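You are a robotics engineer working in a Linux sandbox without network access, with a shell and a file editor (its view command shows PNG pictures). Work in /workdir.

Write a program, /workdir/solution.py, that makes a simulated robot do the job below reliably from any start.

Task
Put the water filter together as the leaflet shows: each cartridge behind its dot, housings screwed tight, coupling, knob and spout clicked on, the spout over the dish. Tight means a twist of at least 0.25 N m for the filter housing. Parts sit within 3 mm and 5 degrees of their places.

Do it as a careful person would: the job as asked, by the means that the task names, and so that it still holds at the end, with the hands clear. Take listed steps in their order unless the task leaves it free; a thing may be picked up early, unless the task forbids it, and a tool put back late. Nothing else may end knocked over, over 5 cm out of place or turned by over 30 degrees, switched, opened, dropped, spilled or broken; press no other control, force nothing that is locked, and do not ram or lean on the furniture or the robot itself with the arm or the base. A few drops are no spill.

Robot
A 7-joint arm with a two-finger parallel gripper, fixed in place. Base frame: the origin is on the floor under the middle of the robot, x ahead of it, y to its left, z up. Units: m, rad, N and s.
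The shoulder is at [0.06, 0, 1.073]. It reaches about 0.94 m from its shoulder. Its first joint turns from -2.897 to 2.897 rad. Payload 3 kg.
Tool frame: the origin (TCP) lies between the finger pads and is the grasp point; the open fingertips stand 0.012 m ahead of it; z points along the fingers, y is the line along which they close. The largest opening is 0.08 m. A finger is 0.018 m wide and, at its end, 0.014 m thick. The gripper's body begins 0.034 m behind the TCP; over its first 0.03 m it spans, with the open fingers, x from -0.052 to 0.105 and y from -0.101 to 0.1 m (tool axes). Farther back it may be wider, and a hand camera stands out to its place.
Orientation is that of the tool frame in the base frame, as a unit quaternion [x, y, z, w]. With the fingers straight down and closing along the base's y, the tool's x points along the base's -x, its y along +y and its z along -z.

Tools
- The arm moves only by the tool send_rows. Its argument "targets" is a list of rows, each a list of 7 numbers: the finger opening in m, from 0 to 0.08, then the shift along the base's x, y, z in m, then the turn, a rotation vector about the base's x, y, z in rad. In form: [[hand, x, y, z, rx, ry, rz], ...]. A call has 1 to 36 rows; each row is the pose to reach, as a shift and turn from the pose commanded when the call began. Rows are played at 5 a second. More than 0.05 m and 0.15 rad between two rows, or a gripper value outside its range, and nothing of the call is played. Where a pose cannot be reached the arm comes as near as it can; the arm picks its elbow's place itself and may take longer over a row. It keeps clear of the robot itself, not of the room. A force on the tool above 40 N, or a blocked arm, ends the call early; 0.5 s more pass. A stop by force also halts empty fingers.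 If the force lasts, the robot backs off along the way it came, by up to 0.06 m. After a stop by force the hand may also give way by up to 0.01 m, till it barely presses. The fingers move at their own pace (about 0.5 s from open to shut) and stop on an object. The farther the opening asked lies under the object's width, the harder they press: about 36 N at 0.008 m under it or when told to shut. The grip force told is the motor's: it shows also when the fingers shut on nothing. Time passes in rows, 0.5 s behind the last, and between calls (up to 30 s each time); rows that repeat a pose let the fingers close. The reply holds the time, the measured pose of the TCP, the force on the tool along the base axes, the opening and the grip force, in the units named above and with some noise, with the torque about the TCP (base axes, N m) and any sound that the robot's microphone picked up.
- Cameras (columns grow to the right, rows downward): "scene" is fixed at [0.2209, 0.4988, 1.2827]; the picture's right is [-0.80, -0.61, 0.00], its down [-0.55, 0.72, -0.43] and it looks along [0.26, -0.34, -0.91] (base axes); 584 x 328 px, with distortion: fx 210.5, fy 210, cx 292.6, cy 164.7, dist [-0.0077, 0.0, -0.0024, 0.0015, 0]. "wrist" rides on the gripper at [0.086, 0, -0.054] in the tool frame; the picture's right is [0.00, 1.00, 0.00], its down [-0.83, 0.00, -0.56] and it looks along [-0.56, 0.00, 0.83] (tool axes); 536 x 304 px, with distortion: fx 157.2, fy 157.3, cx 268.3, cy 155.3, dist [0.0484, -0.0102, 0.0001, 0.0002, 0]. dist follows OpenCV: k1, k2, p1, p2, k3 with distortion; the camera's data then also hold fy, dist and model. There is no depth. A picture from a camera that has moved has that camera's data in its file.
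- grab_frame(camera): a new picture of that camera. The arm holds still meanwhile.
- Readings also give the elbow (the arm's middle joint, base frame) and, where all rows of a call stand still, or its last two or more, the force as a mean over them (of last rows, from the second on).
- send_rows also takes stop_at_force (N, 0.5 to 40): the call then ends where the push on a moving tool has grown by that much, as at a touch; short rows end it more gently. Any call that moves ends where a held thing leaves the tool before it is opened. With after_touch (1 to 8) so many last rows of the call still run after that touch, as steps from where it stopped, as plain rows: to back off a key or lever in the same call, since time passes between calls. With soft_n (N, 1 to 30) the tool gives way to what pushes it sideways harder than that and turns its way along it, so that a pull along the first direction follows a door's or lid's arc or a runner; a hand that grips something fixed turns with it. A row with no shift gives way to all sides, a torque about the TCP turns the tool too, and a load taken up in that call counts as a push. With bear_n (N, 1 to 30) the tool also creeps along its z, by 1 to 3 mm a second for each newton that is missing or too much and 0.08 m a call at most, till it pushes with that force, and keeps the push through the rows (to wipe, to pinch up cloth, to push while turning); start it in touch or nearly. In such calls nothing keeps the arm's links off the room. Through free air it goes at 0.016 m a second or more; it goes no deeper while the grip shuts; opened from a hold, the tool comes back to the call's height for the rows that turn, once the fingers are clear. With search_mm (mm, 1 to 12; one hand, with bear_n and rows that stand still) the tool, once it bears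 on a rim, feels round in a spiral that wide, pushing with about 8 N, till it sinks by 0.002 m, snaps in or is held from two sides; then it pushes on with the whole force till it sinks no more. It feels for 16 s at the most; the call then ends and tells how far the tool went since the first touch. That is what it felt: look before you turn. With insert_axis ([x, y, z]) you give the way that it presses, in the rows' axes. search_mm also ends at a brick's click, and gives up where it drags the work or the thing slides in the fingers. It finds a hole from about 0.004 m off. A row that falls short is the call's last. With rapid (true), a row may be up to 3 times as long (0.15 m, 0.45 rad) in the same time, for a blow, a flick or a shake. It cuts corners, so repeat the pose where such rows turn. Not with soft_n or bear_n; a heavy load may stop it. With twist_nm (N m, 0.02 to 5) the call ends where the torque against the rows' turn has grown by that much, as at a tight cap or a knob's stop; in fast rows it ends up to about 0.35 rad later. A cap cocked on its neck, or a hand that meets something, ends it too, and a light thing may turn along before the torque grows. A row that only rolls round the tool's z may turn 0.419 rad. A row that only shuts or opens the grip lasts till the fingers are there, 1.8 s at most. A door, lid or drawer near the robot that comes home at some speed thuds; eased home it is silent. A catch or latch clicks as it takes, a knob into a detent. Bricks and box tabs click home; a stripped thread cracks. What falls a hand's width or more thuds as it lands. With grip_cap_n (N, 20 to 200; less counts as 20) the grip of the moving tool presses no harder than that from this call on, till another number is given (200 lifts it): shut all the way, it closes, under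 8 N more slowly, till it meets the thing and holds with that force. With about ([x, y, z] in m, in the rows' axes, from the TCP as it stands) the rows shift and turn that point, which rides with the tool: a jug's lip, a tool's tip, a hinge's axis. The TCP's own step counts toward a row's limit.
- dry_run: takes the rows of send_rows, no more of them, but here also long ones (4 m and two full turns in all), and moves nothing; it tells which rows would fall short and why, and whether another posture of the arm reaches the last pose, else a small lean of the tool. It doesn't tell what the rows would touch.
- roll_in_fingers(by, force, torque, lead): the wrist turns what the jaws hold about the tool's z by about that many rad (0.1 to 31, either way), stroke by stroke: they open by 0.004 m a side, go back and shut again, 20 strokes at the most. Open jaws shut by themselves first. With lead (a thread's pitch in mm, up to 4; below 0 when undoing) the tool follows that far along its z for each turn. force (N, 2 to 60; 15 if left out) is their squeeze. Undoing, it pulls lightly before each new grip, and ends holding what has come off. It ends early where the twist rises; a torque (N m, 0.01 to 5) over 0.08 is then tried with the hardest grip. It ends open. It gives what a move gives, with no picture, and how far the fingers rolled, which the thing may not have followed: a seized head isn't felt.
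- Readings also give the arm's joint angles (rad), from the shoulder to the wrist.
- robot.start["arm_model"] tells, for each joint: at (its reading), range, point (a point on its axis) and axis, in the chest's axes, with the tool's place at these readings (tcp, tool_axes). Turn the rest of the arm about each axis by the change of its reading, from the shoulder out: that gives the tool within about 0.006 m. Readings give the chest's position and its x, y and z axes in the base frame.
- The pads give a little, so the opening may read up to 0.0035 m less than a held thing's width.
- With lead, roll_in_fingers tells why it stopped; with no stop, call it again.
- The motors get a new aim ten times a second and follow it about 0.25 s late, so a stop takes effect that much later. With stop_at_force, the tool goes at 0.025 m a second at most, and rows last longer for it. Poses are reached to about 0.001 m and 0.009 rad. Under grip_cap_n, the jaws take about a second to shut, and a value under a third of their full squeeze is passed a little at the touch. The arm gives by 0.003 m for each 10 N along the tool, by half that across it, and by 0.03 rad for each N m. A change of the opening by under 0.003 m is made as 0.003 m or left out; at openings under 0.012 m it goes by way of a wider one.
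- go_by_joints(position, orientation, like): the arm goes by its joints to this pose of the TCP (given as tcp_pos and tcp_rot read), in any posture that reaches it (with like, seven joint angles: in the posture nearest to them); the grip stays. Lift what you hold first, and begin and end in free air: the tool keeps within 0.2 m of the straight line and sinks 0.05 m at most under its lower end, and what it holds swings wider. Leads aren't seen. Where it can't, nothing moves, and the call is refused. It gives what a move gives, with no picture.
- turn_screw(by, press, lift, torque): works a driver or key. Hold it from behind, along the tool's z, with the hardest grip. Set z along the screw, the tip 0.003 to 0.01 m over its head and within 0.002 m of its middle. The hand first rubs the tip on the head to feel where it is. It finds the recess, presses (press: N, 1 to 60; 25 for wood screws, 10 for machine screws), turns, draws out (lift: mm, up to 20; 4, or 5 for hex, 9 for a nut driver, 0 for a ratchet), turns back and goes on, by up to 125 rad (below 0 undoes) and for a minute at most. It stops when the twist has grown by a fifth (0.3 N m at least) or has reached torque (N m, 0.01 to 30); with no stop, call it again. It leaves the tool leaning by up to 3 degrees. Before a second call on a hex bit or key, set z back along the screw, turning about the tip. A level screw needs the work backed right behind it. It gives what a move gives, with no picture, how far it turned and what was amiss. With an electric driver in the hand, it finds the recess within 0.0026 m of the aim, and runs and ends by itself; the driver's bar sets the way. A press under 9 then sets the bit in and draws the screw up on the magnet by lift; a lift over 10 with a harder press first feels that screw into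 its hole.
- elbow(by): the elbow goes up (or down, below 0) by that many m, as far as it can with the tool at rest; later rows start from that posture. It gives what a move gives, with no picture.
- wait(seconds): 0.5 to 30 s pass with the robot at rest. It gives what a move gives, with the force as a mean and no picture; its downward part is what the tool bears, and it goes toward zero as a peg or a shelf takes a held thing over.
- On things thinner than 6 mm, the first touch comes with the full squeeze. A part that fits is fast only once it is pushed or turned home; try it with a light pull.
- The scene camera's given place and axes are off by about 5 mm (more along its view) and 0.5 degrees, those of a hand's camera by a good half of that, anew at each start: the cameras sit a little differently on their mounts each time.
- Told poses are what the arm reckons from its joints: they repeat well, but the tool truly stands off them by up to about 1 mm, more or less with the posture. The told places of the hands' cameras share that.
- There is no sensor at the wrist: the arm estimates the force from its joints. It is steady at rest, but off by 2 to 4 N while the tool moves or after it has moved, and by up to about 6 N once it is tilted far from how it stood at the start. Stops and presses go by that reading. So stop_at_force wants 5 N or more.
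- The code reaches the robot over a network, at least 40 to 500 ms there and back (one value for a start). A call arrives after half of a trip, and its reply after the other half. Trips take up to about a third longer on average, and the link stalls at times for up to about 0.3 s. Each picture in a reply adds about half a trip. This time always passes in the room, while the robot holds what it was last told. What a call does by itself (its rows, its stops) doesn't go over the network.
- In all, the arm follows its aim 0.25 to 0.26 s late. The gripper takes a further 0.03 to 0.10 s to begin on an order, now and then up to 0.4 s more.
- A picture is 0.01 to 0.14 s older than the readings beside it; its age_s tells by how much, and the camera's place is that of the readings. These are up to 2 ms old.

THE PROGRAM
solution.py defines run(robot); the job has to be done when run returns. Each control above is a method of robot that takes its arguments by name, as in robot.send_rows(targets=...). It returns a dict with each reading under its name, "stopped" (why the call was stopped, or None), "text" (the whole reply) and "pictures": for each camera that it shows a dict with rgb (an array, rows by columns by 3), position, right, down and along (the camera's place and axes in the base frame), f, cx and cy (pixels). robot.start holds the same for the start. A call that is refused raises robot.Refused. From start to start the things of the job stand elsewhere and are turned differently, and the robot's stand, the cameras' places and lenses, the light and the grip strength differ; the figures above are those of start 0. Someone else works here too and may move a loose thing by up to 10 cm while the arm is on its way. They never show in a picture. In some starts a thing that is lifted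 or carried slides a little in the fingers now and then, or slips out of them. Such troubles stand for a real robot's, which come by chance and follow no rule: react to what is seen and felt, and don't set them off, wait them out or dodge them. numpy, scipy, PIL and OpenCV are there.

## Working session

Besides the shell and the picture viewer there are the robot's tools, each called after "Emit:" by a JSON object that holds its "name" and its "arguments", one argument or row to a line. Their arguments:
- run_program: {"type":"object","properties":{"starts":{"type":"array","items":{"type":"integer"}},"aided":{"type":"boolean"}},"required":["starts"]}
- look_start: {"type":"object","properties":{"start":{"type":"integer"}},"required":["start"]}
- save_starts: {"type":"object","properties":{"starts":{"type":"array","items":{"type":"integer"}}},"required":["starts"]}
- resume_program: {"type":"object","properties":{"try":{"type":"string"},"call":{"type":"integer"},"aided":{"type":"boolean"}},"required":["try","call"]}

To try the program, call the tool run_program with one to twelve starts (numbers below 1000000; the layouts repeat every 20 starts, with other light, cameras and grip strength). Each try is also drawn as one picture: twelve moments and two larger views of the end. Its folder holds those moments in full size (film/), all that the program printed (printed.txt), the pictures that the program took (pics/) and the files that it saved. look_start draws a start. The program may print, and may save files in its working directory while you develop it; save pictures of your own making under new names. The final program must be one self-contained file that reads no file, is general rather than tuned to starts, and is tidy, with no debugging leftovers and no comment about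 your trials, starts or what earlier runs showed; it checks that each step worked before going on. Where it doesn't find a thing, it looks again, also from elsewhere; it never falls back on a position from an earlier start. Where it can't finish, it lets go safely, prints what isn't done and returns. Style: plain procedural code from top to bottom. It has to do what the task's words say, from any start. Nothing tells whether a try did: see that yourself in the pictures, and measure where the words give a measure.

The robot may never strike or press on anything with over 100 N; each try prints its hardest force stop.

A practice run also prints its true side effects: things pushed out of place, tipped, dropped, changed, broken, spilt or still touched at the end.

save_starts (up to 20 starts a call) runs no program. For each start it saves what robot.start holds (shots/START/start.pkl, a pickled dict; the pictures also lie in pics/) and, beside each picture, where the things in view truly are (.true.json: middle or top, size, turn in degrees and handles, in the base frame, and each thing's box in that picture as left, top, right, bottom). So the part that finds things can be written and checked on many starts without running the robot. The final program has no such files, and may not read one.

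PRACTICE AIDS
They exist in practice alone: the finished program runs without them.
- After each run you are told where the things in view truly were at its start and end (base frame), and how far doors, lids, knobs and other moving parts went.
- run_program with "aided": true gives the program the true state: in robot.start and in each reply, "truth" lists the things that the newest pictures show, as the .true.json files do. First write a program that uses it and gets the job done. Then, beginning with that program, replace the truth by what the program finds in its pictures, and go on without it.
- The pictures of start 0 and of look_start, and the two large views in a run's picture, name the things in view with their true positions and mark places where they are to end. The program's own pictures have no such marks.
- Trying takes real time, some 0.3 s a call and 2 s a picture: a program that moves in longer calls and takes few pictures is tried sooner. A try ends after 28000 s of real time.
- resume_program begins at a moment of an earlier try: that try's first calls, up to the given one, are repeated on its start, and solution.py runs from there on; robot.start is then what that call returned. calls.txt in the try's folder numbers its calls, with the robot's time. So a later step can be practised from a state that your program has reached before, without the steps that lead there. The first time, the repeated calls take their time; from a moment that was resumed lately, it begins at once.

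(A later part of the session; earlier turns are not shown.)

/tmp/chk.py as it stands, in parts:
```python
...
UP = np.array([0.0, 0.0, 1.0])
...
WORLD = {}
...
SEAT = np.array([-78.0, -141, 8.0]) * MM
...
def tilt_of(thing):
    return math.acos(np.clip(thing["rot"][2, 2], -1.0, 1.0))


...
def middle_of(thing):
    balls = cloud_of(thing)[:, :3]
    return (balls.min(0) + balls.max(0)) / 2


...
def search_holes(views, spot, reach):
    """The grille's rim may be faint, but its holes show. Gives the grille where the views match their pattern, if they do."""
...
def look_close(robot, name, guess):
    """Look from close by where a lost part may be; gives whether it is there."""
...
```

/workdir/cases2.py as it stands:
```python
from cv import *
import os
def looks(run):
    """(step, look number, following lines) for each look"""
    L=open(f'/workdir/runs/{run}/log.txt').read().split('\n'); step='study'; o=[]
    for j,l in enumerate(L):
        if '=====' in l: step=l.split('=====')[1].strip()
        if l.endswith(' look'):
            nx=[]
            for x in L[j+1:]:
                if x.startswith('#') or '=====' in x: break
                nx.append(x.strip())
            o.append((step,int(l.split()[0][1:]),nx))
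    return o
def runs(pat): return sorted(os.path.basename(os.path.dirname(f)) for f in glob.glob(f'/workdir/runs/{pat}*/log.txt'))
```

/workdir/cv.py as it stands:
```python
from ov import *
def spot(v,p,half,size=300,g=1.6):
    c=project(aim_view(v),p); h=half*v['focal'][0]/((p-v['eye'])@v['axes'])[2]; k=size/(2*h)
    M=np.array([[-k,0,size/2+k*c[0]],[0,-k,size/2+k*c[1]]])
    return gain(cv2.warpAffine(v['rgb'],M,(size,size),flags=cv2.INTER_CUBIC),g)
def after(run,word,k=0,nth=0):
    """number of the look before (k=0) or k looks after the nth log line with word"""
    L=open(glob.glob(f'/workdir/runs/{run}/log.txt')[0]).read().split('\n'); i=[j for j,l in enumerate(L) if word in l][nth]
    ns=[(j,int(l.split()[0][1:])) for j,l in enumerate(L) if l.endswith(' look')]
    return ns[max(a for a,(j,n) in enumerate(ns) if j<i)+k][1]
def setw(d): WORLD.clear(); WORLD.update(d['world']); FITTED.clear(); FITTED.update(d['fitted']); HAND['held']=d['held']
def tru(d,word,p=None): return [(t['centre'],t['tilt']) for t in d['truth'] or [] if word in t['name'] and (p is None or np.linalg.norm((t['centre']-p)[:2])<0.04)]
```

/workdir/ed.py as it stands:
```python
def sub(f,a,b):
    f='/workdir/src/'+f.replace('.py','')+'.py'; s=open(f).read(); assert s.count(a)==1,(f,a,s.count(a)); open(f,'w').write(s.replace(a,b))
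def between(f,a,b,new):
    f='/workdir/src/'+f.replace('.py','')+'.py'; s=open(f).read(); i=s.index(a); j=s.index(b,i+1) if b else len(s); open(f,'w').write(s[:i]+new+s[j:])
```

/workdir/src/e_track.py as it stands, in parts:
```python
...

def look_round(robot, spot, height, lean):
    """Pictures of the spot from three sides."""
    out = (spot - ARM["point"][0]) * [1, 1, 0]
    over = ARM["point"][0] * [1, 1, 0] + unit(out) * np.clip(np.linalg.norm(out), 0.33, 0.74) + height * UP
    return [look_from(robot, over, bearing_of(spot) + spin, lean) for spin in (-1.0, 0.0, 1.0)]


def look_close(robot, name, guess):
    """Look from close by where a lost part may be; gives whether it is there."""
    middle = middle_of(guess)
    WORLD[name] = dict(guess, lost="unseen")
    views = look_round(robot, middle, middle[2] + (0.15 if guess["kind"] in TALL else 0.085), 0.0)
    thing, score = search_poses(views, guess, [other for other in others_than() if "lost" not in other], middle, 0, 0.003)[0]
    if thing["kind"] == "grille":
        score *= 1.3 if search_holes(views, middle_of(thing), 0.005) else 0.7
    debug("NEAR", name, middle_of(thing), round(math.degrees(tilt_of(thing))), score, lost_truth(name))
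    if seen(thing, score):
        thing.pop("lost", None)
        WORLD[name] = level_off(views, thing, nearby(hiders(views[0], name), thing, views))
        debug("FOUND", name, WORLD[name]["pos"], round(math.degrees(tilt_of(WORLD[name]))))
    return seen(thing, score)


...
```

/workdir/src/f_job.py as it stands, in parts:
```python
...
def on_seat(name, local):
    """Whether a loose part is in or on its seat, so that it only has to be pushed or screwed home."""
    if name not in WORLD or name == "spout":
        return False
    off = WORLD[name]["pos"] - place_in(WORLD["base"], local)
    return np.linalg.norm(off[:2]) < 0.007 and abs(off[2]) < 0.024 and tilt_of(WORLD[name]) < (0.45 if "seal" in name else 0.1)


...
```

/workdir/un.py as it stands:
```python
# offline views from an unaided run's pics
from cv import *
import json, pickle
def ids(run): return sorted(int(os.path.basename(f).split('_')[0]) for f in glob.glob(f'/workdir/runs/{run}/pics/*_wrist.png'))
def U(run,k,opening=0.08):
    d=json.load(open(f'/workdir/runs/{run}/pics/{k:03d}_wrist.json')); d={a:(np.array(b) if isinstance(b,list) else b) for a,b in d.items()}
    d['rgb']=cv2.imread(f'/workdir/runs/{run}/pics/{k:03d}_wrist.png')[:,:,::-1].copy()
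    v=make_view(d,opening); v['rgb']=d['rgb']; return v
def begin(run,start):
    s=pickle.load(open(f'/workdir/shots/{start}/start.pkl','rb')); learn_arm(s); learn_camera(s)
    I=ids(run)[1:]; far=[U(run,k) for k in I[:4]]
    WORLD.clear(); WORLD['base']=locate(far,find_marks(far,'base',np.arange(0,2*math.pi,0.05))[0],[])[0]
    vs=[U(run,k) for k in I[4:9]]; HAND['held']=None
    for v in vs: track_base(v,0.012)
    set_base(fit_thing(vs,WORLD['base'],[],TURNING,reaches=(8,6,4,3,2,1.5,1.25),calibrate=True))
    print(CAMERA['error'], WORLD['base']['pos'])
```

```bash
cd /workdir && cat > t4.py <<'E'
from ed import *
sub('e_track','''        score *= 1.3 if search_holes(views, middle_of(thing), 0.005) else 0.7
''','''        holes = search_holes(views, middle, 0.01)
        if holes and np.linalg.norm((middle_of(holes[0][0]) - middle_of(thing))[:2]) > 0.004:
            thing, score = holes[0]
        score *= 1.3 if holes else 0.7
''')
E
python t4.py; cat > t5.py <<'E'
from un import *
from cases2 import runs
G=look_close.__globals__; G['lost_truth']=lambda n:''; G['debug']=lambda *a:None
for run in runs('033')+runs('034')+runs('035')+runs('036')+runs('040')+runs('043'):
    L=open(f'runs/{run}/log.txt').read().split('\n'); buf=[]
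    for l in L:
        if l.endswith(' look'): buf.append(int(l.split()[0][1:]))
        if 'NEAR grille' in l:
            vd=[V(run,k) for k in buf[-3:]]; vs=[v for v,_ in vd]; setw(vd[0][1]); G['look_round']=lambda *a: vs
            guess=dict(WORLD['grille']); true=eval(l[l.index('[('):])[0] if '[(' in l else None
            ok=look_close(None,'grille',guess); t=WORLD['grille']
            if true: print(run,'guess off',round(np.linalg.norm((middle_of(guess)-true[0])[:2])*1e3),'->',ok,np.round((middle_of(t)-true[0])*1e3),round(math.degrees(tilt_of(t))),'true tilt',true[1], 'on_seat' if ok and on_seat('grille',SEAT+.014*UP) else '')
E
python t5.py
```

```text
033_start32 guess off 3 -> True [2. 0. 2.] 16 true tilt 17 
033_start32 guess off 1 -> True [ 2. -0.  2.] 0 true tilt 0 
034_start49 guess off 1 -> True [0. 1. 1.] 0 true tilt 180 
035_start65 guess off 7 -> True [-0. -0.  2.] 0 true tilt 0 
036_start99 guess off 21 -> True [-0.  1.  1.] 0 true tilt 0 
040_start41 guess off 276 -> False [125. 245.  38.] 4 true tilt 180 
040_start41 guess off 1 -> True [-0. -1.  2.] 0 true tilt 180 
040_start45 guess off 2 -> True [ 2. -1.  1.] 22 true tilt 166 
040_start45 guess off 1 -> True [ 1. -0.  2.] 0 true tilt 180 
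043_start22 guess off 3 -> True [1. 0. 2.] 0 true tilt 0 
043_start26 guess off 112 -> False [109.  27.   9.] 14 true tilt 175 
043_start26 guess off 101 -> False [58. 83. 10.] 16 true tilt 175 
043_start26 guess off 1 -> True [ -7.  -7. -15.] 0 true tilt 175 
043_start26 guess off 6 -> False [ -6.  -2. -15.] 0 true tilt 175 
043_start26 guess off 100 -> False [97. 24.  3.] 13 true tilt 175 
043_start26 guess off 162 -> False [ 33. 158.  14.] 2 true tilt 175 
043_start26 guess off 1 -> True [ -7.  -7. -15.] 0 true tilt 175 
043_start26 guess off 3 -> True [ -8.  -7. -12.] 16 true tilt 175 
043_start26 guess off 32 -> False [-15. -28. -10.] 16 true tilt 180 
043_start26 guess off 1 -> True [ 0. -0.  1.] 0 true tilt 180 on_seat
043_start26 guess off 12 -> True [0. 0. 1.] 0 true tilt 180 on_seat
043_start26 guess off 0 -> True [ 0. -0.  1.] 0 true tilt 180 on_seat
043_start26 guess off 9 -> True [1. 0. 1.] 0 true tilt 180 on_seat
043_start26 guess off 30 -> False [ -8. -29. -13.] 13 true tilt 180 
043_start27 guess off 1 -> True [0. 0. 2.] 0 true tilt 0 
043_start27 guess off 2 -> True [1. 1. 2.] 0 true tilt 0 on_seat
043_start27 guess off 3 -> True [1. 0. 3.] 0 true tilt 0 on_seat
043_start29 guess off 2 -> True [ 1. -2.  2.] 0 true tilt 0 
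043_start33 guess off 1 -> True [-1. -0.  2.] 0 true tilt 0 
043_start37 guess off 1 -> True [-1. -0.  2.] 0 true tilt 0 
043_start37 guess off 3 -> True [ 0. -1.  1.] 15 true tilt 164 
043_start37 guess off 1 -> True [-1. -1.  2.] 0 true tilt 180 
```

```bash
cd /workdir && ls && wc -l src/*.py && cat final.py
```

```text
__pycache__
body.py
build.sh
bundle.pkl
bundle.py
cases.py
cases2.py
consts.py
cv.py
dv.py
ed.py
exp1.py
exp2.py
exp_drop.py
exp_grille.py
exp_grille2.py
exp_spout.py
fd.py
fd_far0.pkl
fd_far1.pkl
fd_near0.pkl
fd_near1.pkl
final.py
fit0.py
fitshape.py
gc.pkl
hx.py
lg.sh
lib0.py
o0.txt
o1.txt
ov.py
pics
pv.py
q.pkl
q2.pkl
rf.py
rs.sh
rt.py
runs
shots
sm.sh
solution.py
solution_037.py
solution_041.py
src
src_026
src_029
src_031
src_032
src_034
src_036
src_040
start0
t.py
t1.py
t10.py
t11.py
t2.py
t3.py
t4.py
t5.py
t6.py
t7.py
t8.py
t9.py
tools.py
un.py
v
w120.pkl
   207 src/a_arm.py
   197 src/b_shapes.py
   309 src/c_vision.py
   243 src/d_move.py
   426 src/e_track.py
   887 src/f_job.py
    52 src/z_dev.py
  2321 total
"""Builds the final solution.py from src/, without the development aids."""
import ast, glob, re, sys
text = "".join(open(f).read() for f in sorted(glob.glob("src/[a-f]_*.py")))
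lines = [l for l in text.split("\n") if not re.match(r"\s*(debug\(|robot = Spy\(|steps = dev_steps\()", l) and not l.rstrip().endswith("# dev")]
text = "\n".join(lines)
tree = ast.parse(text)
for word in ("debug", "Spy", "truth", "DEV"):
    assert word not in text, word
for f in ast.walk(tree):
    if isinstance(f, ast.FunctionDef):
        stored = {n.id for n in ast.walk(f) if isinstance(n, ast.Name) and isinstance(n.ctx, ast.Store)} | {a.arg for a in f.args.args}
        loaded = {n.id for n in ast.walk(f) if isinstance(n, ast.Name) and isinstance(n.ctx, ast.Load)}
        if stored - loaded - {"_"}: print("unused in", f.name, stored - loaded - {"_"})
loaded = {n.id for n in ast.walk(tree) if isinstance(n, ast.Name) and isinstance(n.ctx, ast.Load)}
for n in tree.body:
    names = [n.name] if isinstance(n, (ast.FunctionDef, ast.ClassDef)) else [t.id for a in getattr(n, "targets", []) for t in ast.walk(a) if isinstance(t, ast.Name)]
    for name in names:
        if name not in loaded and name != "run": print("unused global", name)
open(sys.argv[1] if len(sys.argv) > 1 else "solution.py", "w").write(text)
print(len(lines), "lines; longest", max(map(len, lines)))
```

```bash
cd /workdir && cat src/e_track.py
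```

```text
# ---------------------------------------------------------------- keeping track of the things

FITTED = {}
MISSED = set()
CARTRIDGES = ("sediment", "carbon", "ceramic")
TALL = CARTRIDGES + ("housing", "spout")
# The likeness below which a thing doesn't count as seen.
FAINT = {"dish": 0.3, "grille": 0.23, "housing": 0.33, "spout": 0.38, "base": 0.27, "sediment": 0.36}


def seen(thing, score):
    return score > FAINT.get(thing["kind"], 0.4)


def assembly():
    """The base and the parts on it as one thing."""
    shape = dict(SHAPES["base"], tubes=list(SHAPES["base"]["tubes"]))
    for name, local in FITTED.items():
        x, y, z = local / MM
        shape["tubes"] += [(x, y, z + foot, z + top, *rest) for _, _, foot, top, *rest in shape_of(WORLD[name])["tubes"]]
    return dict(WORLD["base"], shape=shape)


def set_base(base):
    WORLD["base"] = make_thing("base", base["pos"], base["rot"])
    for name, local in FITTED.items():
        WORLD[name] = make_thing(WORLD[name]["kind"], place_in(base, local), base["rot"])


def hiders(view, *names):
    """What may stand in front of the named things in the view."""
    things = [thing for thing in others_than(*names) if thing["kind"] in PAINT and "lost" not in thing]
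    return things + ([held_in_world(HAND["held"], view["tcp"], view["tool"])] if HAND["held"] else [])


def offset_between(base, other):
    return np.linalg.norm(place_in(base, SOCKET) - place_in(other, SOCKET)) + np.linalg.norm(base["pos"] - other["pos"])


def track_base(view, reach, *ignored):
    """Find the base anew, if the view shows enough of it; gives how far it was from where it was thought to be.
    A faint likeness is enough right at its place, when no view from above shows a much better one round about."""
    before, others = assembly(), hiders(view, "base", *FITTED, *ignored)
    if len(seen_edges(view, before, others)[0]) < 18:
        return 0.0
    base, score = locate([view], before, others, reach)
    debug("base", np.round((base["pos"] - before["pos"])[:2] * 1e3, 1), round(math.degrees(wrap(yaw_of(base) - yaw_of(before))), 2), round(score, 2))
    if not seen(base, score) and view["eye"][2] > OVER_ALL:
        turned = [dict(before, rot=turn(UP * angle) @ before["rot"]) for angle in np.arange(-0.4, 0.41, 0.08)]
        moved, better = max((search([view], guess, others, 0.11) for guess in turned), key=lambda match: match[1])
        debug("BASE SEARCHED", moved["pos"], better)
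        if seen(moved, better) and better > 1.5 * score:
            base, score = moved, better
    if not seen(base, score * (1.4 if offset_between(base, before) < 0.008 else 1)):
        raise Trouble("the base isn't to be seen")
    set_base(base)
    return offset_between(base, before)


def floor_at(spots):
    """The height of the table, a tray's floor or the base's top under each spot."""
    floor = np.full(len(spots), TABLE)
    for tray in LAYOUT:
        floor[np.abs(((spots - WORLD[tray]["pos"]) @ WORLD[tray]["rot"])[:, :2]).max(1) < 0.123] += TRAY_FLOOR
    local = (spots - WORLD["base"]["pos"]) @ WORLD["base"]["rot"] / MM
    for low, high in SHAPES["base"]["boxes"]:
        floor[((local > low) & (local < high))[:, :2].all(1)] = TABLE + high[2] * MM
    return floor


def ground_under(thing):
    """The height at which the thing's foot stands at its place: on the floor there, or on its rails."""
    rests = [0]
    for tray, parts in LAYOUT.items():
        local = (thing["pos"] - WORLD[tray]["pos"]) @ WORLD[tray]["rot"] / MM
        rests += [z for name, (x, y, z) in parts.items() if name.split()[0] == thing["kind"]
                  and math.hypot(local[0] - x, (local[1] - y) * (0.3 if thing["kind"] == "seal" else 1)) < 13]
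    return floor_at(thing["pos"][None])[0] + max(rests) * MM


def stands(thing):
    return tilt_of(thing) < (0.25 if thing["kind"] == "spout" else 0.05)


def track_part(views, name, reach, passing=False):
    """Find a loose part anew, near its place or else round about; gives whether it was seen, and marks it as lost if not.
    A faint likeness is enough right at its place, or in passing."""
    before, others = WORLD[name], hiders(views[0], name)
    thing, score = locate(views, before, nearby(others, before, views), reach if stands(before) else 0.016)
    debug("part", name, np.round((thing["pos"] - before["pos"])[:2] * 1e3, 1), round(score, 2))
    if seen(thing, 1.7 * score) and np.linalg.norm(thing["pos"] - before["pos"]) < 0.003:
        WORLD[name] = thing
        return True
    if passing and seen(thing, 1.7 * score) and not seen(thing, score):
        return True
    if not seen(thing, score) and stands(before):
        moved, _ = search(views, before, others, 0.11)
        moved, better = locate(views, dict(moved, pos=np.r_[moved["pos"][:2], ground_under(moved)]), others, 0.01)
        debug("SEARCHED", name, np.round((moved["pos"] - before["pos"]) * 1e3, 1), round(score, 2), round(better, 2))
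        if better > 1.5 * score:
            thing, score = moved, (0.75 if passing else 0.9) * better
    found = seen(thing, score if stands(before) else 1.3 * score)
    WORLD[name] = thing if found else dict(before, lost="unseen")
    return found


def track_around(view, spot, *ignored):
    """Follow the loose parts near the spot, so that the hand keeps clear of any that were moved."""
    for name, thing in list(WORLD.items()):
        if (thing["kind"] in PAINT and name not in ("base", *FITTED, *ignored, *MISSED) and "lost" not in thing
                and np.linalg.norm((thing["pos"] - spot)[:2]) < 0.26 and well_shown(view, name)):
            track_part([view], name, 0.004, passing=True)


def well_shown(view, name):
    thing = WORLD[name]
    shown = len(seen_edges(view, thing, nearby(hiders(view, name), thing, [view]))[0])
    points = outline(thing, view["eye"])[0]
    return shown > 0.7 * (~covered(points, view["eye"], thing, -0.3)).sum()


def look_from(robot, pos, yaw, lean=0.0):
    """Take a picture from about this pose."""
    cloud = cloud_without()
    choices = [(spin, shift) for spin in (0, 0.3, -0.3) for shift in np.vstack([np.zeros(3), circle(0.06, 6), 0.06 * UP])]
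    plan = plan_visit(np.array([pos + shift for _, shift in choices]), np.array([tool_down(yaw + spin, lean) for spin, _ in choices]),
                      np.array([abs(spin) + 10 * np.linalg.norm(shift) for spin, shift in choices]), 0.0, 0.08, cloud, HAND["held"])
    go_over(robot, plan, cloud)
    if np.linalg.norm(plan["hover"] - plan["top"]) > 0.001:
        go_down(robot, plan)
    return look(robot)


def bearing_of(pos):
    return math.atan2(pos[1] - ARM["point"][0, 1], pos[0] - ARM["point"][0, 0])


def survey(robot):
    """Find the base, the trays and the leaflet from high above."""
    move(robot, np.r_[HAND["pos"][:2], 1.1])
    views = []
    for radius, lean, bearings in ((0.36, -0.15, (-0.45, 0.15, 0.75, 1.35)), (0.46, 0.0, (-1.2, -0.5, 0.2, 0.9, 1.6))):
        for bearing in sorted(bearings, reverse=bool(bearing_of(HAND["pos"]) > 0.45)):
            views.append(look_from(robot, ARM["point"][0] * [1, 1, 0] + radius * heading(bearing) + 1.1 * UP, bearing, lean))
        found = {"base": find_marks(views, "base", np.arange(0, 2 * math.pi, 0.05))}
        found.update({tray: find_marks(views, tray, yaw_of(found["base"][0]) + np.arange(-1, 1, 0.05)) for tray in LAYOUT})
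        debug("marks", {name: round(score, 2) for name, (_, score) in found.items()})
        if all(score > 0.8 for _, score in found.values()):
            break
    for name, (thing, score) in found.items():
        if score < 0.62:
            raise Trouble(f"the {name} wasn't found")
        WORLD[name] = locate(views, thing, [])[0]
    set_leaflet(views)
    for tray in LAYOUT:
        lay_out(tray)
    return views


def set_leaflet(views):
    """Where the leaflet isn't made out, the room right behind the base is kept clear."""
    leaflet, score = find_leaflet(views, WORLD["base"])
    debug("leaflet", score)
    WORLD["leaflet"] = leaflet if score > 0.8 else make_thing("leaflet", place_in(WORLD["base"], np.array([0.06, 0, 0])), WORLD["base"]["rot"])


def lay_out(tray):
    for name, local in LAYOUT[tray].items():
        lean = turn([0, -SPOUT_LEAN if name == "spout" else 0, 0])
        WORLD[name] = make_thing(name.split()[0], place_in(WORLD[tray], np.array(local) * MM) + TRAY_FLOOR * UP, WORLD[tray]["rot"] @ lean)


def study_base(robot, far_views):
    """Look at the base from several sides. That tells where the camera truly sits on the hand, and shows the dots."""
    views = []
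    for local, spin, lean in (((-40, -15, 250), 0, 0.1), ((-40, -60, 230), -1.1, 0), ((-40, 30, 230), 1.1, 0),
                              ((-20, -60, 100), 0, 0), ((-70, 0, 110), 0, 0.25)):
        views.append(look_from(robot, place_in(WORLD["base"], np.array(local) * MM), yaw_of(WORLD["base"]) + spin, lean))
        track_base(views[-1], 0.012)
        views[-1]["base"] = WORLD["base"]["pos"]
    views = [view for view in views if np.linalg.norm(view["base"] - WORLD["base"]["pos"]) < 0.025]
    base = fit_thing(views, WORLD["base"], [], TURNING, reaches=(8, 6, 4, 3, 2, 1.5, 1.25), calibrate=True)
    debug("camera", np.round(CAMERA["error"] * [1e3, 1e3, 1e3, 57.3, 57.3, 57.3], 2))
    set_base(base)
    set_leaflet([aim_view(view) for view in far_views[:4] + views[:3]])
    return views[-1]


def shade(view, points, white):
    """How much darker and how much more orange the points are than the white ones."""
    red, green, blue = np.log(np.median(sample(view["image"], project(view, points)), 0) + 8) \
        - np.log(np.median(sample(view["image"], project(view, white)), 0) + 8)
    return np.array([-(red + green + blue) / 3, red - blue])


def match_colours(shades):
    """Which cartridge each of three shades stands for: the most orange is ceramic, the darker of the others carbon."""
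    debug("shades", np.round(np.array(shades, float), 2))
    ceramic = max(range(3), key=lambda i: shades[i][1])
    sediment, carbon = sorted(set(range(3)) - {ceramic}, key=lambda i: shades[i][0])
    return {"sediment": sediment, "carbon": carbon, "ceramic": ceramic}


def read_dots(view):
    """For each cartridge, the neck behind its dot."""
    base = WORLD["base"]
    middles = [dot.mean(0) for dot in DOTS]
    inner = [place_in(base, (middle + 0.4 * (dot - middle)) * MM) for dot, middle in zip(DOTS, middles)]
    beside = [place_in(base, (middle + np.array([[0, -18, 0], [0, 18, 0]])) * MM) for middle in middles]
    return match_colours([shade(view, points, white) for points, white in zip(inner, beside)])


def study_tray(robot, tray, far_views):
    """Find the parts on a tray from close by."""
    middle = WORLD[tray]["pos"]
    facing = yaw_of(WORLD[tray])
    view = look_from(robot, np.r_[middle[:2] - 0.02 * heading(facing)[:2], 0.98], facing + wrap(bearing_of(middle) - facing) / 2, -0.1)
    WORLD[tray] = locate([view] + far_views, WORLD[tray], [])[0]
    lay_out(tray)
    laid = [WORLD[name]["pos"] for name in LAYOUT[tray]]
    if sum(track_part([view], name, 0.01, passing=True) for name in LAYOUT[tray]) < 6:
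        raise Trouble(f"the parts on the {tray} weren't found")
    WORLD[tray]["pos"] = WORLD[tray]["pos"] + np.median([WORLD[name]["pos"] - pos for name, pos in zip(LAYOUT[tray], laid)], 0)
    if "spout" in LAYOUT[tray]:
        WORLD[tray]["holder"] = WORLD["spout"]["pos"]
    else:
        things = [WORLD[name] for name in CARTRIDGES]
        fronts = [thing["pos"] + 0.0175 * unit((view["eye"] - thing["pos"]) * [1, 1, 0]) for thing in things]
        shades = [shade(view, front + np.outer(np.linspace(0.025, 0.07, 9), UP), place_in(thing, CARTRIDGE_TOP[1] * MM))
                  for front, thing in zip(fronts, things)]
        for name, i in match_colours(shades).items():
            WORLD[name] = dict(things[i], kind=name)


# ---------------------------------------------------------------- finding a part that has fallen

# The tilts (rad) in which a part may come to rest.
LYING, OVERTURNED = math.pi / 2, math.pi
TILTS = {"seal": (0, 0.25, 0.5), "dish": (0, 0.25, OVERTURNED), "grille": (0, 0.25), "spout": (LYING, -LYING),
         "knob": (0, LYING, OVERTURNED), "cap": (0, LYING, OVERTURNED)}
TUMBLING = freedom((0.005, 0.005, 0.005), (0.08, 0.08, 0.15))
SEARCH_SPOTS = [("base", -0.03, 0), ("small tray", 0, 0), ("big tray", 0, 0), ("big tray", 0.22, 0.1), ("big tray", 0.05, 0.3),
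                ("small tray", 0.22, 0), ("base", -0.25, -0.1), ("big tray", -0.25, 0), ("base", 0.18, 0), ("small tray", 0, -0.28)]
MISTAKEN = []
BARE_SPOUT = {"wires": [(path([[0, 0, 0]] + SPOUT_BENDS, 5), 6.0)]}


def middle_of(thing):
    balls = cloud_of(thing)[:, :3]
    return (balls.min(0) + balls.max(0)) / 2


def lowest_of(thing):
    balls = cloud_of(thing)
    return (balls[:, 2] - balls[:, 3]).min()


def rest_poses(kind):
    """The part in each pose of rest, on a floor through the origin."""
    poses = []
    for tilt in TILTS.get(kind, (0, LYING)):
        count = 1 if abs(math.sin(tilt)) < 0.1 else 36 if kind in TALL else 10
        for yaw in np.arange(count) * 2 * math.pi / count:
            thing = dict(make_thing(kind, np.zeros(3), turn(UP * yaw) @ turn([tilt, 0, 0])), shape=BARE_SPOUT if kind == "spout" else None)
            foot = -np.r_[middle_of(thing)[:2], lowest_of(thing)]
            lifts = (0, 0.008, 0.016) if tilt == 0 and kind in ("seal", "grille") else (0,)
            poses += [dict(thing, pos=foot + lift * UP) for lift in lifts]
    return poses


def blot_out(view, others, blur):
    """The view without the other parts and the edges of the trays and the base; blurred, near misses count too."""
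    free, lines = np.ones((2,) + view["level"].shape, np.float32)
    for other in others:
        if other["kind"] in ("base", *LAYOUT):
            edges = [outline(other, view["eye"])[0]]
            for low, high in shape_of(other)["boxes"]:
                for z in (low[2], high[2]):
                    corners = [[low[0], low[1], z], [low[0], high[1], z], [high[0], high[1], z], [high[0], low[1], z]]
                    edges.append(place_in(other, path(loop(corners), 3) * MM))
            edges = np.vstack(edges)
            balls, mask = np.c_[edges, np.zeros(len(edges))][~covered(edges, view["eye"], other, -0.3)], lines
        else:
            balls, mask = cloud_of(other), free
        sizes = (balls[:, 3] + 0.006) * view["focal"][0] / ((balls[:, :3] - view["eye"]) @ view["axes"][:, 2]).clip(0.05)
        for (x, y), size in zip(project(view, balls[:, :3]), sizes if mask is free else sizes.clip(0, 4)):
            cv2.circle(mask, (round(x), round(y)), round(size), 0.0 if mask is free else 0.15, -1)
    if not blur:
        return dict(view, crisp=[slope * lines[:, :, None] for slope in view["crisp"]])
    image = cv2.GaussianBlur(view["image"], (0, 0), blur)
    return dict(view, crisp=[slope * (free * lines)[:, :, None] for slope in slopes(image - 0.8 * cv2.GaussianBlur(image, (0, 0), 5.0))],
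                tints={tint: cv2.GaussianBlur(level * free, (0, 0), blur) for tint, level in view["tints"].items()})


def search_poses(views, last, others, spot, reach, step):
    """Look for a part in any pose on the floor round the spot, or upright on something under the place where it last
    was. Gives the matches with their likeness, the best first."""
    blots = [other for other in others if (last["kind"], other["kind"]) != ("seal", "base")]
    blurred, sharp = ([blot_out(view, blots, blur) for view in views] for blur in (1.2, 0))
    tile, poses = square(8 * step, step), rest_poses(last["kind"])
    guesses = [(dict(last, pos=np.r_[last["pos"][:2], z]), tile / 3) for z in np.arange(TABLE, TABLE + 0.135, step) if tilt_of(last) < 0.5]
    for middle in square(reach, 17 * step) + spot * [1, 1, 0]:
        shifts = tile + np.outer(floor_at(middle + tile) - TABLE, UP)
        guesses += [(dict(pose, pos=pose["pos"] + middle + TABLE * UP), shifts) for pose in poses]
    found = []
    for guess, shifts in guesses:
        scores = shift_scores(blurred, guess, [], shifts)
        found.append((dict(guess, pos=guess["pos"] + shifts[scores.argmax()]), scores.max()))
    fits, middles = [], np.zeros((0, 3))
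    for guess, _ in sorted(found, key=lambda match: -match[1]):
        if len(fits) < 24 and (np.linalg.norm(middles - middle_of(guess), axis=1) < 0.03).sum() < (6 if reach else 16):
            middles = np.vstack([middles, middle_of(guess)])
            near = nearby([other for other in others if other["kind"] in PAINT], guess, views)
            thing = fit_thing(views, guess, near, TUMBLING, middles[-1], (4, 3, 2, 1.5, 1.25))
            fits.append((thing, likeness(sharp, thing, near) * plausibility(thing)))
    return sorted(fits, key=lambda match: -match[1])


def search_holes(views, spot, reach):
    """The grille's rim may be faint, but its holes show. Gives the grille where the views match their pattern, if they do."""
    lights = [np.log(view["level"]) for view in views]
    details = [(cv2.GaussianBlur(light, (0, 0), 1.5) - light).clip(-0.08, 0.08) for light in lights]
    gaps = [np.linalg.norm(square(0.0195, 0.0015)[:, None] - GRILLE_HOLES * MM @ turn(UP * yaw), axis=2).min(1) for yaw in YAWS[:8] / 2]
    patterns = [unit(dots - dots.mean()).reshape(27, 27) for dots in np.exp(-(np.array(gaps) / 0.003) ** 2)]
    best, found = 0.5, []
    for height in np.arange(0.008, 0.05, 0.004):
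        points = square(reach + 0.02, 0.0015) + np.r_[spot[:2], TABLE + height]
        pixels = [project(view, points) for view in views]
        plane = sum(sample(detail, at) * in_picture(view, at) for view, detail, at in zip(views, details, pixels))
        plane = plane.reshape(math.isqrt(len(points)), -1)
        scores = np.max([cv2.filter2D(plane, -1, pattern, borderType=cv2.BORDER_CONSTANT) for pattern in patterns], 0)
        scores /= 27 * np.sqrt(cv2.blur(plane ** 2, (27, 27)) + 0.01 ** 2)
        if scores.max() > best:
            best = scores.max()
            found = [(make_thing("grille", points[scores.argmax()] - 0.008 * UP), best)]
    return found


def plausibility(thing):
    """No part lies inside the base, and long ones seldom on it. Overturned, a dish shows a part of its edges, and a cap more."""
    middle = middle_of(thing)
    floor = floor_at(middle[None])[0]
    if floor > TABLE + 0.02 and middle[2] < floor - 0.001 and thing["kind"] != "seal":
        return 0.4
    if thing["kind"] in TALL and tilt_of(thing) > 1 and floor > TABLE + 0.02:
        return 0.7
    return 1.0 if tilt_of(thing) < 2.6 else 0.93 if thing["kind"] == "dish" else 1.07


def level_off(views, thing, others):
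    """A part that seems a little tilted is taken to stand level if that explains the views about as well."""
    if tilt_of(thing) > 0.5:
        return thing
    if thing["kind"] == "spout":
        return make_thing("spout", np.r_[thing["pos"][:2], ground_under(thing)], thing["rot"])
    level = fit_thing(views, make_thing(thing["kind"], thing["pos"]), others, freedom((0.005, 0.005, 0.005)))
    for ground in (ground_under(level), floor_at(level["pos"][None])[0]):
        if abs(level["pos"][2] - ground) < 0.004:
            level = fit_thing(views, dict(level, pos=np.r_[level["pos"][:2], ground]), others, STANDING)
    return level if tilt_of(thing) < 0.1 or likeness(views, level, others) > 0.85 * likeness(views, thing, others) else thing


def look_round(robot, spot, height, lean):
    """Pictures of the spot from three sides."""
    out = (spot - ARM["point"][0]) * [1, 1, 0]
    over = ARM["point"][0] * [1, 1, 0] + unit(out) * np.clip(np.linalg.norm(out), 0.33, 0.74) + height * UP
    return [look_from(robot, over, bearing_of(spot) + spin, lean) for spin in (-1.0, 0.0, 1.0)]


def look_close(robot, name, guess):
    """Look from close by where a lost part may be; gives whether it is there."""
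    middle = middle_of(guess)
    WORLD[name] = dict(guess, lost="unseen")
    views = look_round(robot, middle, middle[2] + (0.15 if guess["kind"] in TALL else 0.085), 0.0)
    thing, score = search_poses(views, guess, [other for other in others_than() if "lost" not in other], middle, 0, 0.003)[0]
    if thing["kind"] == "grille":
        holes = search_holes(views, middle, 0.01)
        if holes and np.linalg.norm((middle_of(holes[0][0]) - middle_of(thing))[:2]) > 0.004:
            thing, score = holes[0]
        score *= 1.3 if holes else 0.7
    debug("NEAR", name, middle_of(thing), round(math.degrees(tilt_of(thing))), score, lost_truth(name))
    if seen(thing, score):
        thing.pop("lost", None)
        WORLD[name] = level_off(views, thing, nearby(hiders(views[0], name), thing, views))
        debug("FOUND", name, WORLD[name]["pos"], round(math.degrees(tilt_of(WORLD[name]))))
    return seen(thing, score)


def find_again(robot, name, widely):
    """Look for a lost part where it last was, then from high above and at the likely matches; gives whether it was found."""
    last = WORLD[name]
    go_clear(robot)
    set_fingers(robot, 0.08)
    if last["lost"] == "unseen" and look_close(robot, name, last):
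        return True
    spots = [middle_of(last)] + sorted((place_in(WORLD[tray], np.array([x, y, 0])) for tray, x, y in SEARCH_SPOTS if widely),
                                       key=lambda spot: np.linalg.norm(spot - last["pos"]))
    wrong = list(MISTAKEN)
    for spot in spots:
        views = look_round(robot, spot, 1.0, -0.15)
        track_around(views[1], spot)
        matches = search_holes(views, spot, 0.25) if last["kind"] == "grille" else []
        matches += search_poses(views, last, [other for other in others_than() if "lost" not in other], spot, 0.2, 0.006)
        tries = 0
        for guess, score in matches:
            if tries < 2 and seen(guess, 1.35 * score) and all(np.linalg.norm(middle_of(guess) - place) > 0.03 for place in wrong):
                debug("FAR", name, middle_of(guess), round(math.degrees(tilt_of(guess))), score, lost_truth(name))
                if look_close(robot, name, guess):
                    return True
                tries += 1
                wrong.append(middle_of(guess))
    return False


def find_lost(robot, wanted):
    """Look for the lost parts. If the wanted one isn't found it is struck off; the others wait for their turn."""
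    for name in list(WORLD):
        last = WORLD[name]
        if "lost" in last and not find_again(robot, name, name == wanted):
            WORLD[name] = make_thing(last["kind"], last["pos"], last["rot"])
            MISSED.add(name)
            if name == wanted:
                del WORLD[name]
                raise Trouble("it isn't to be found")
```

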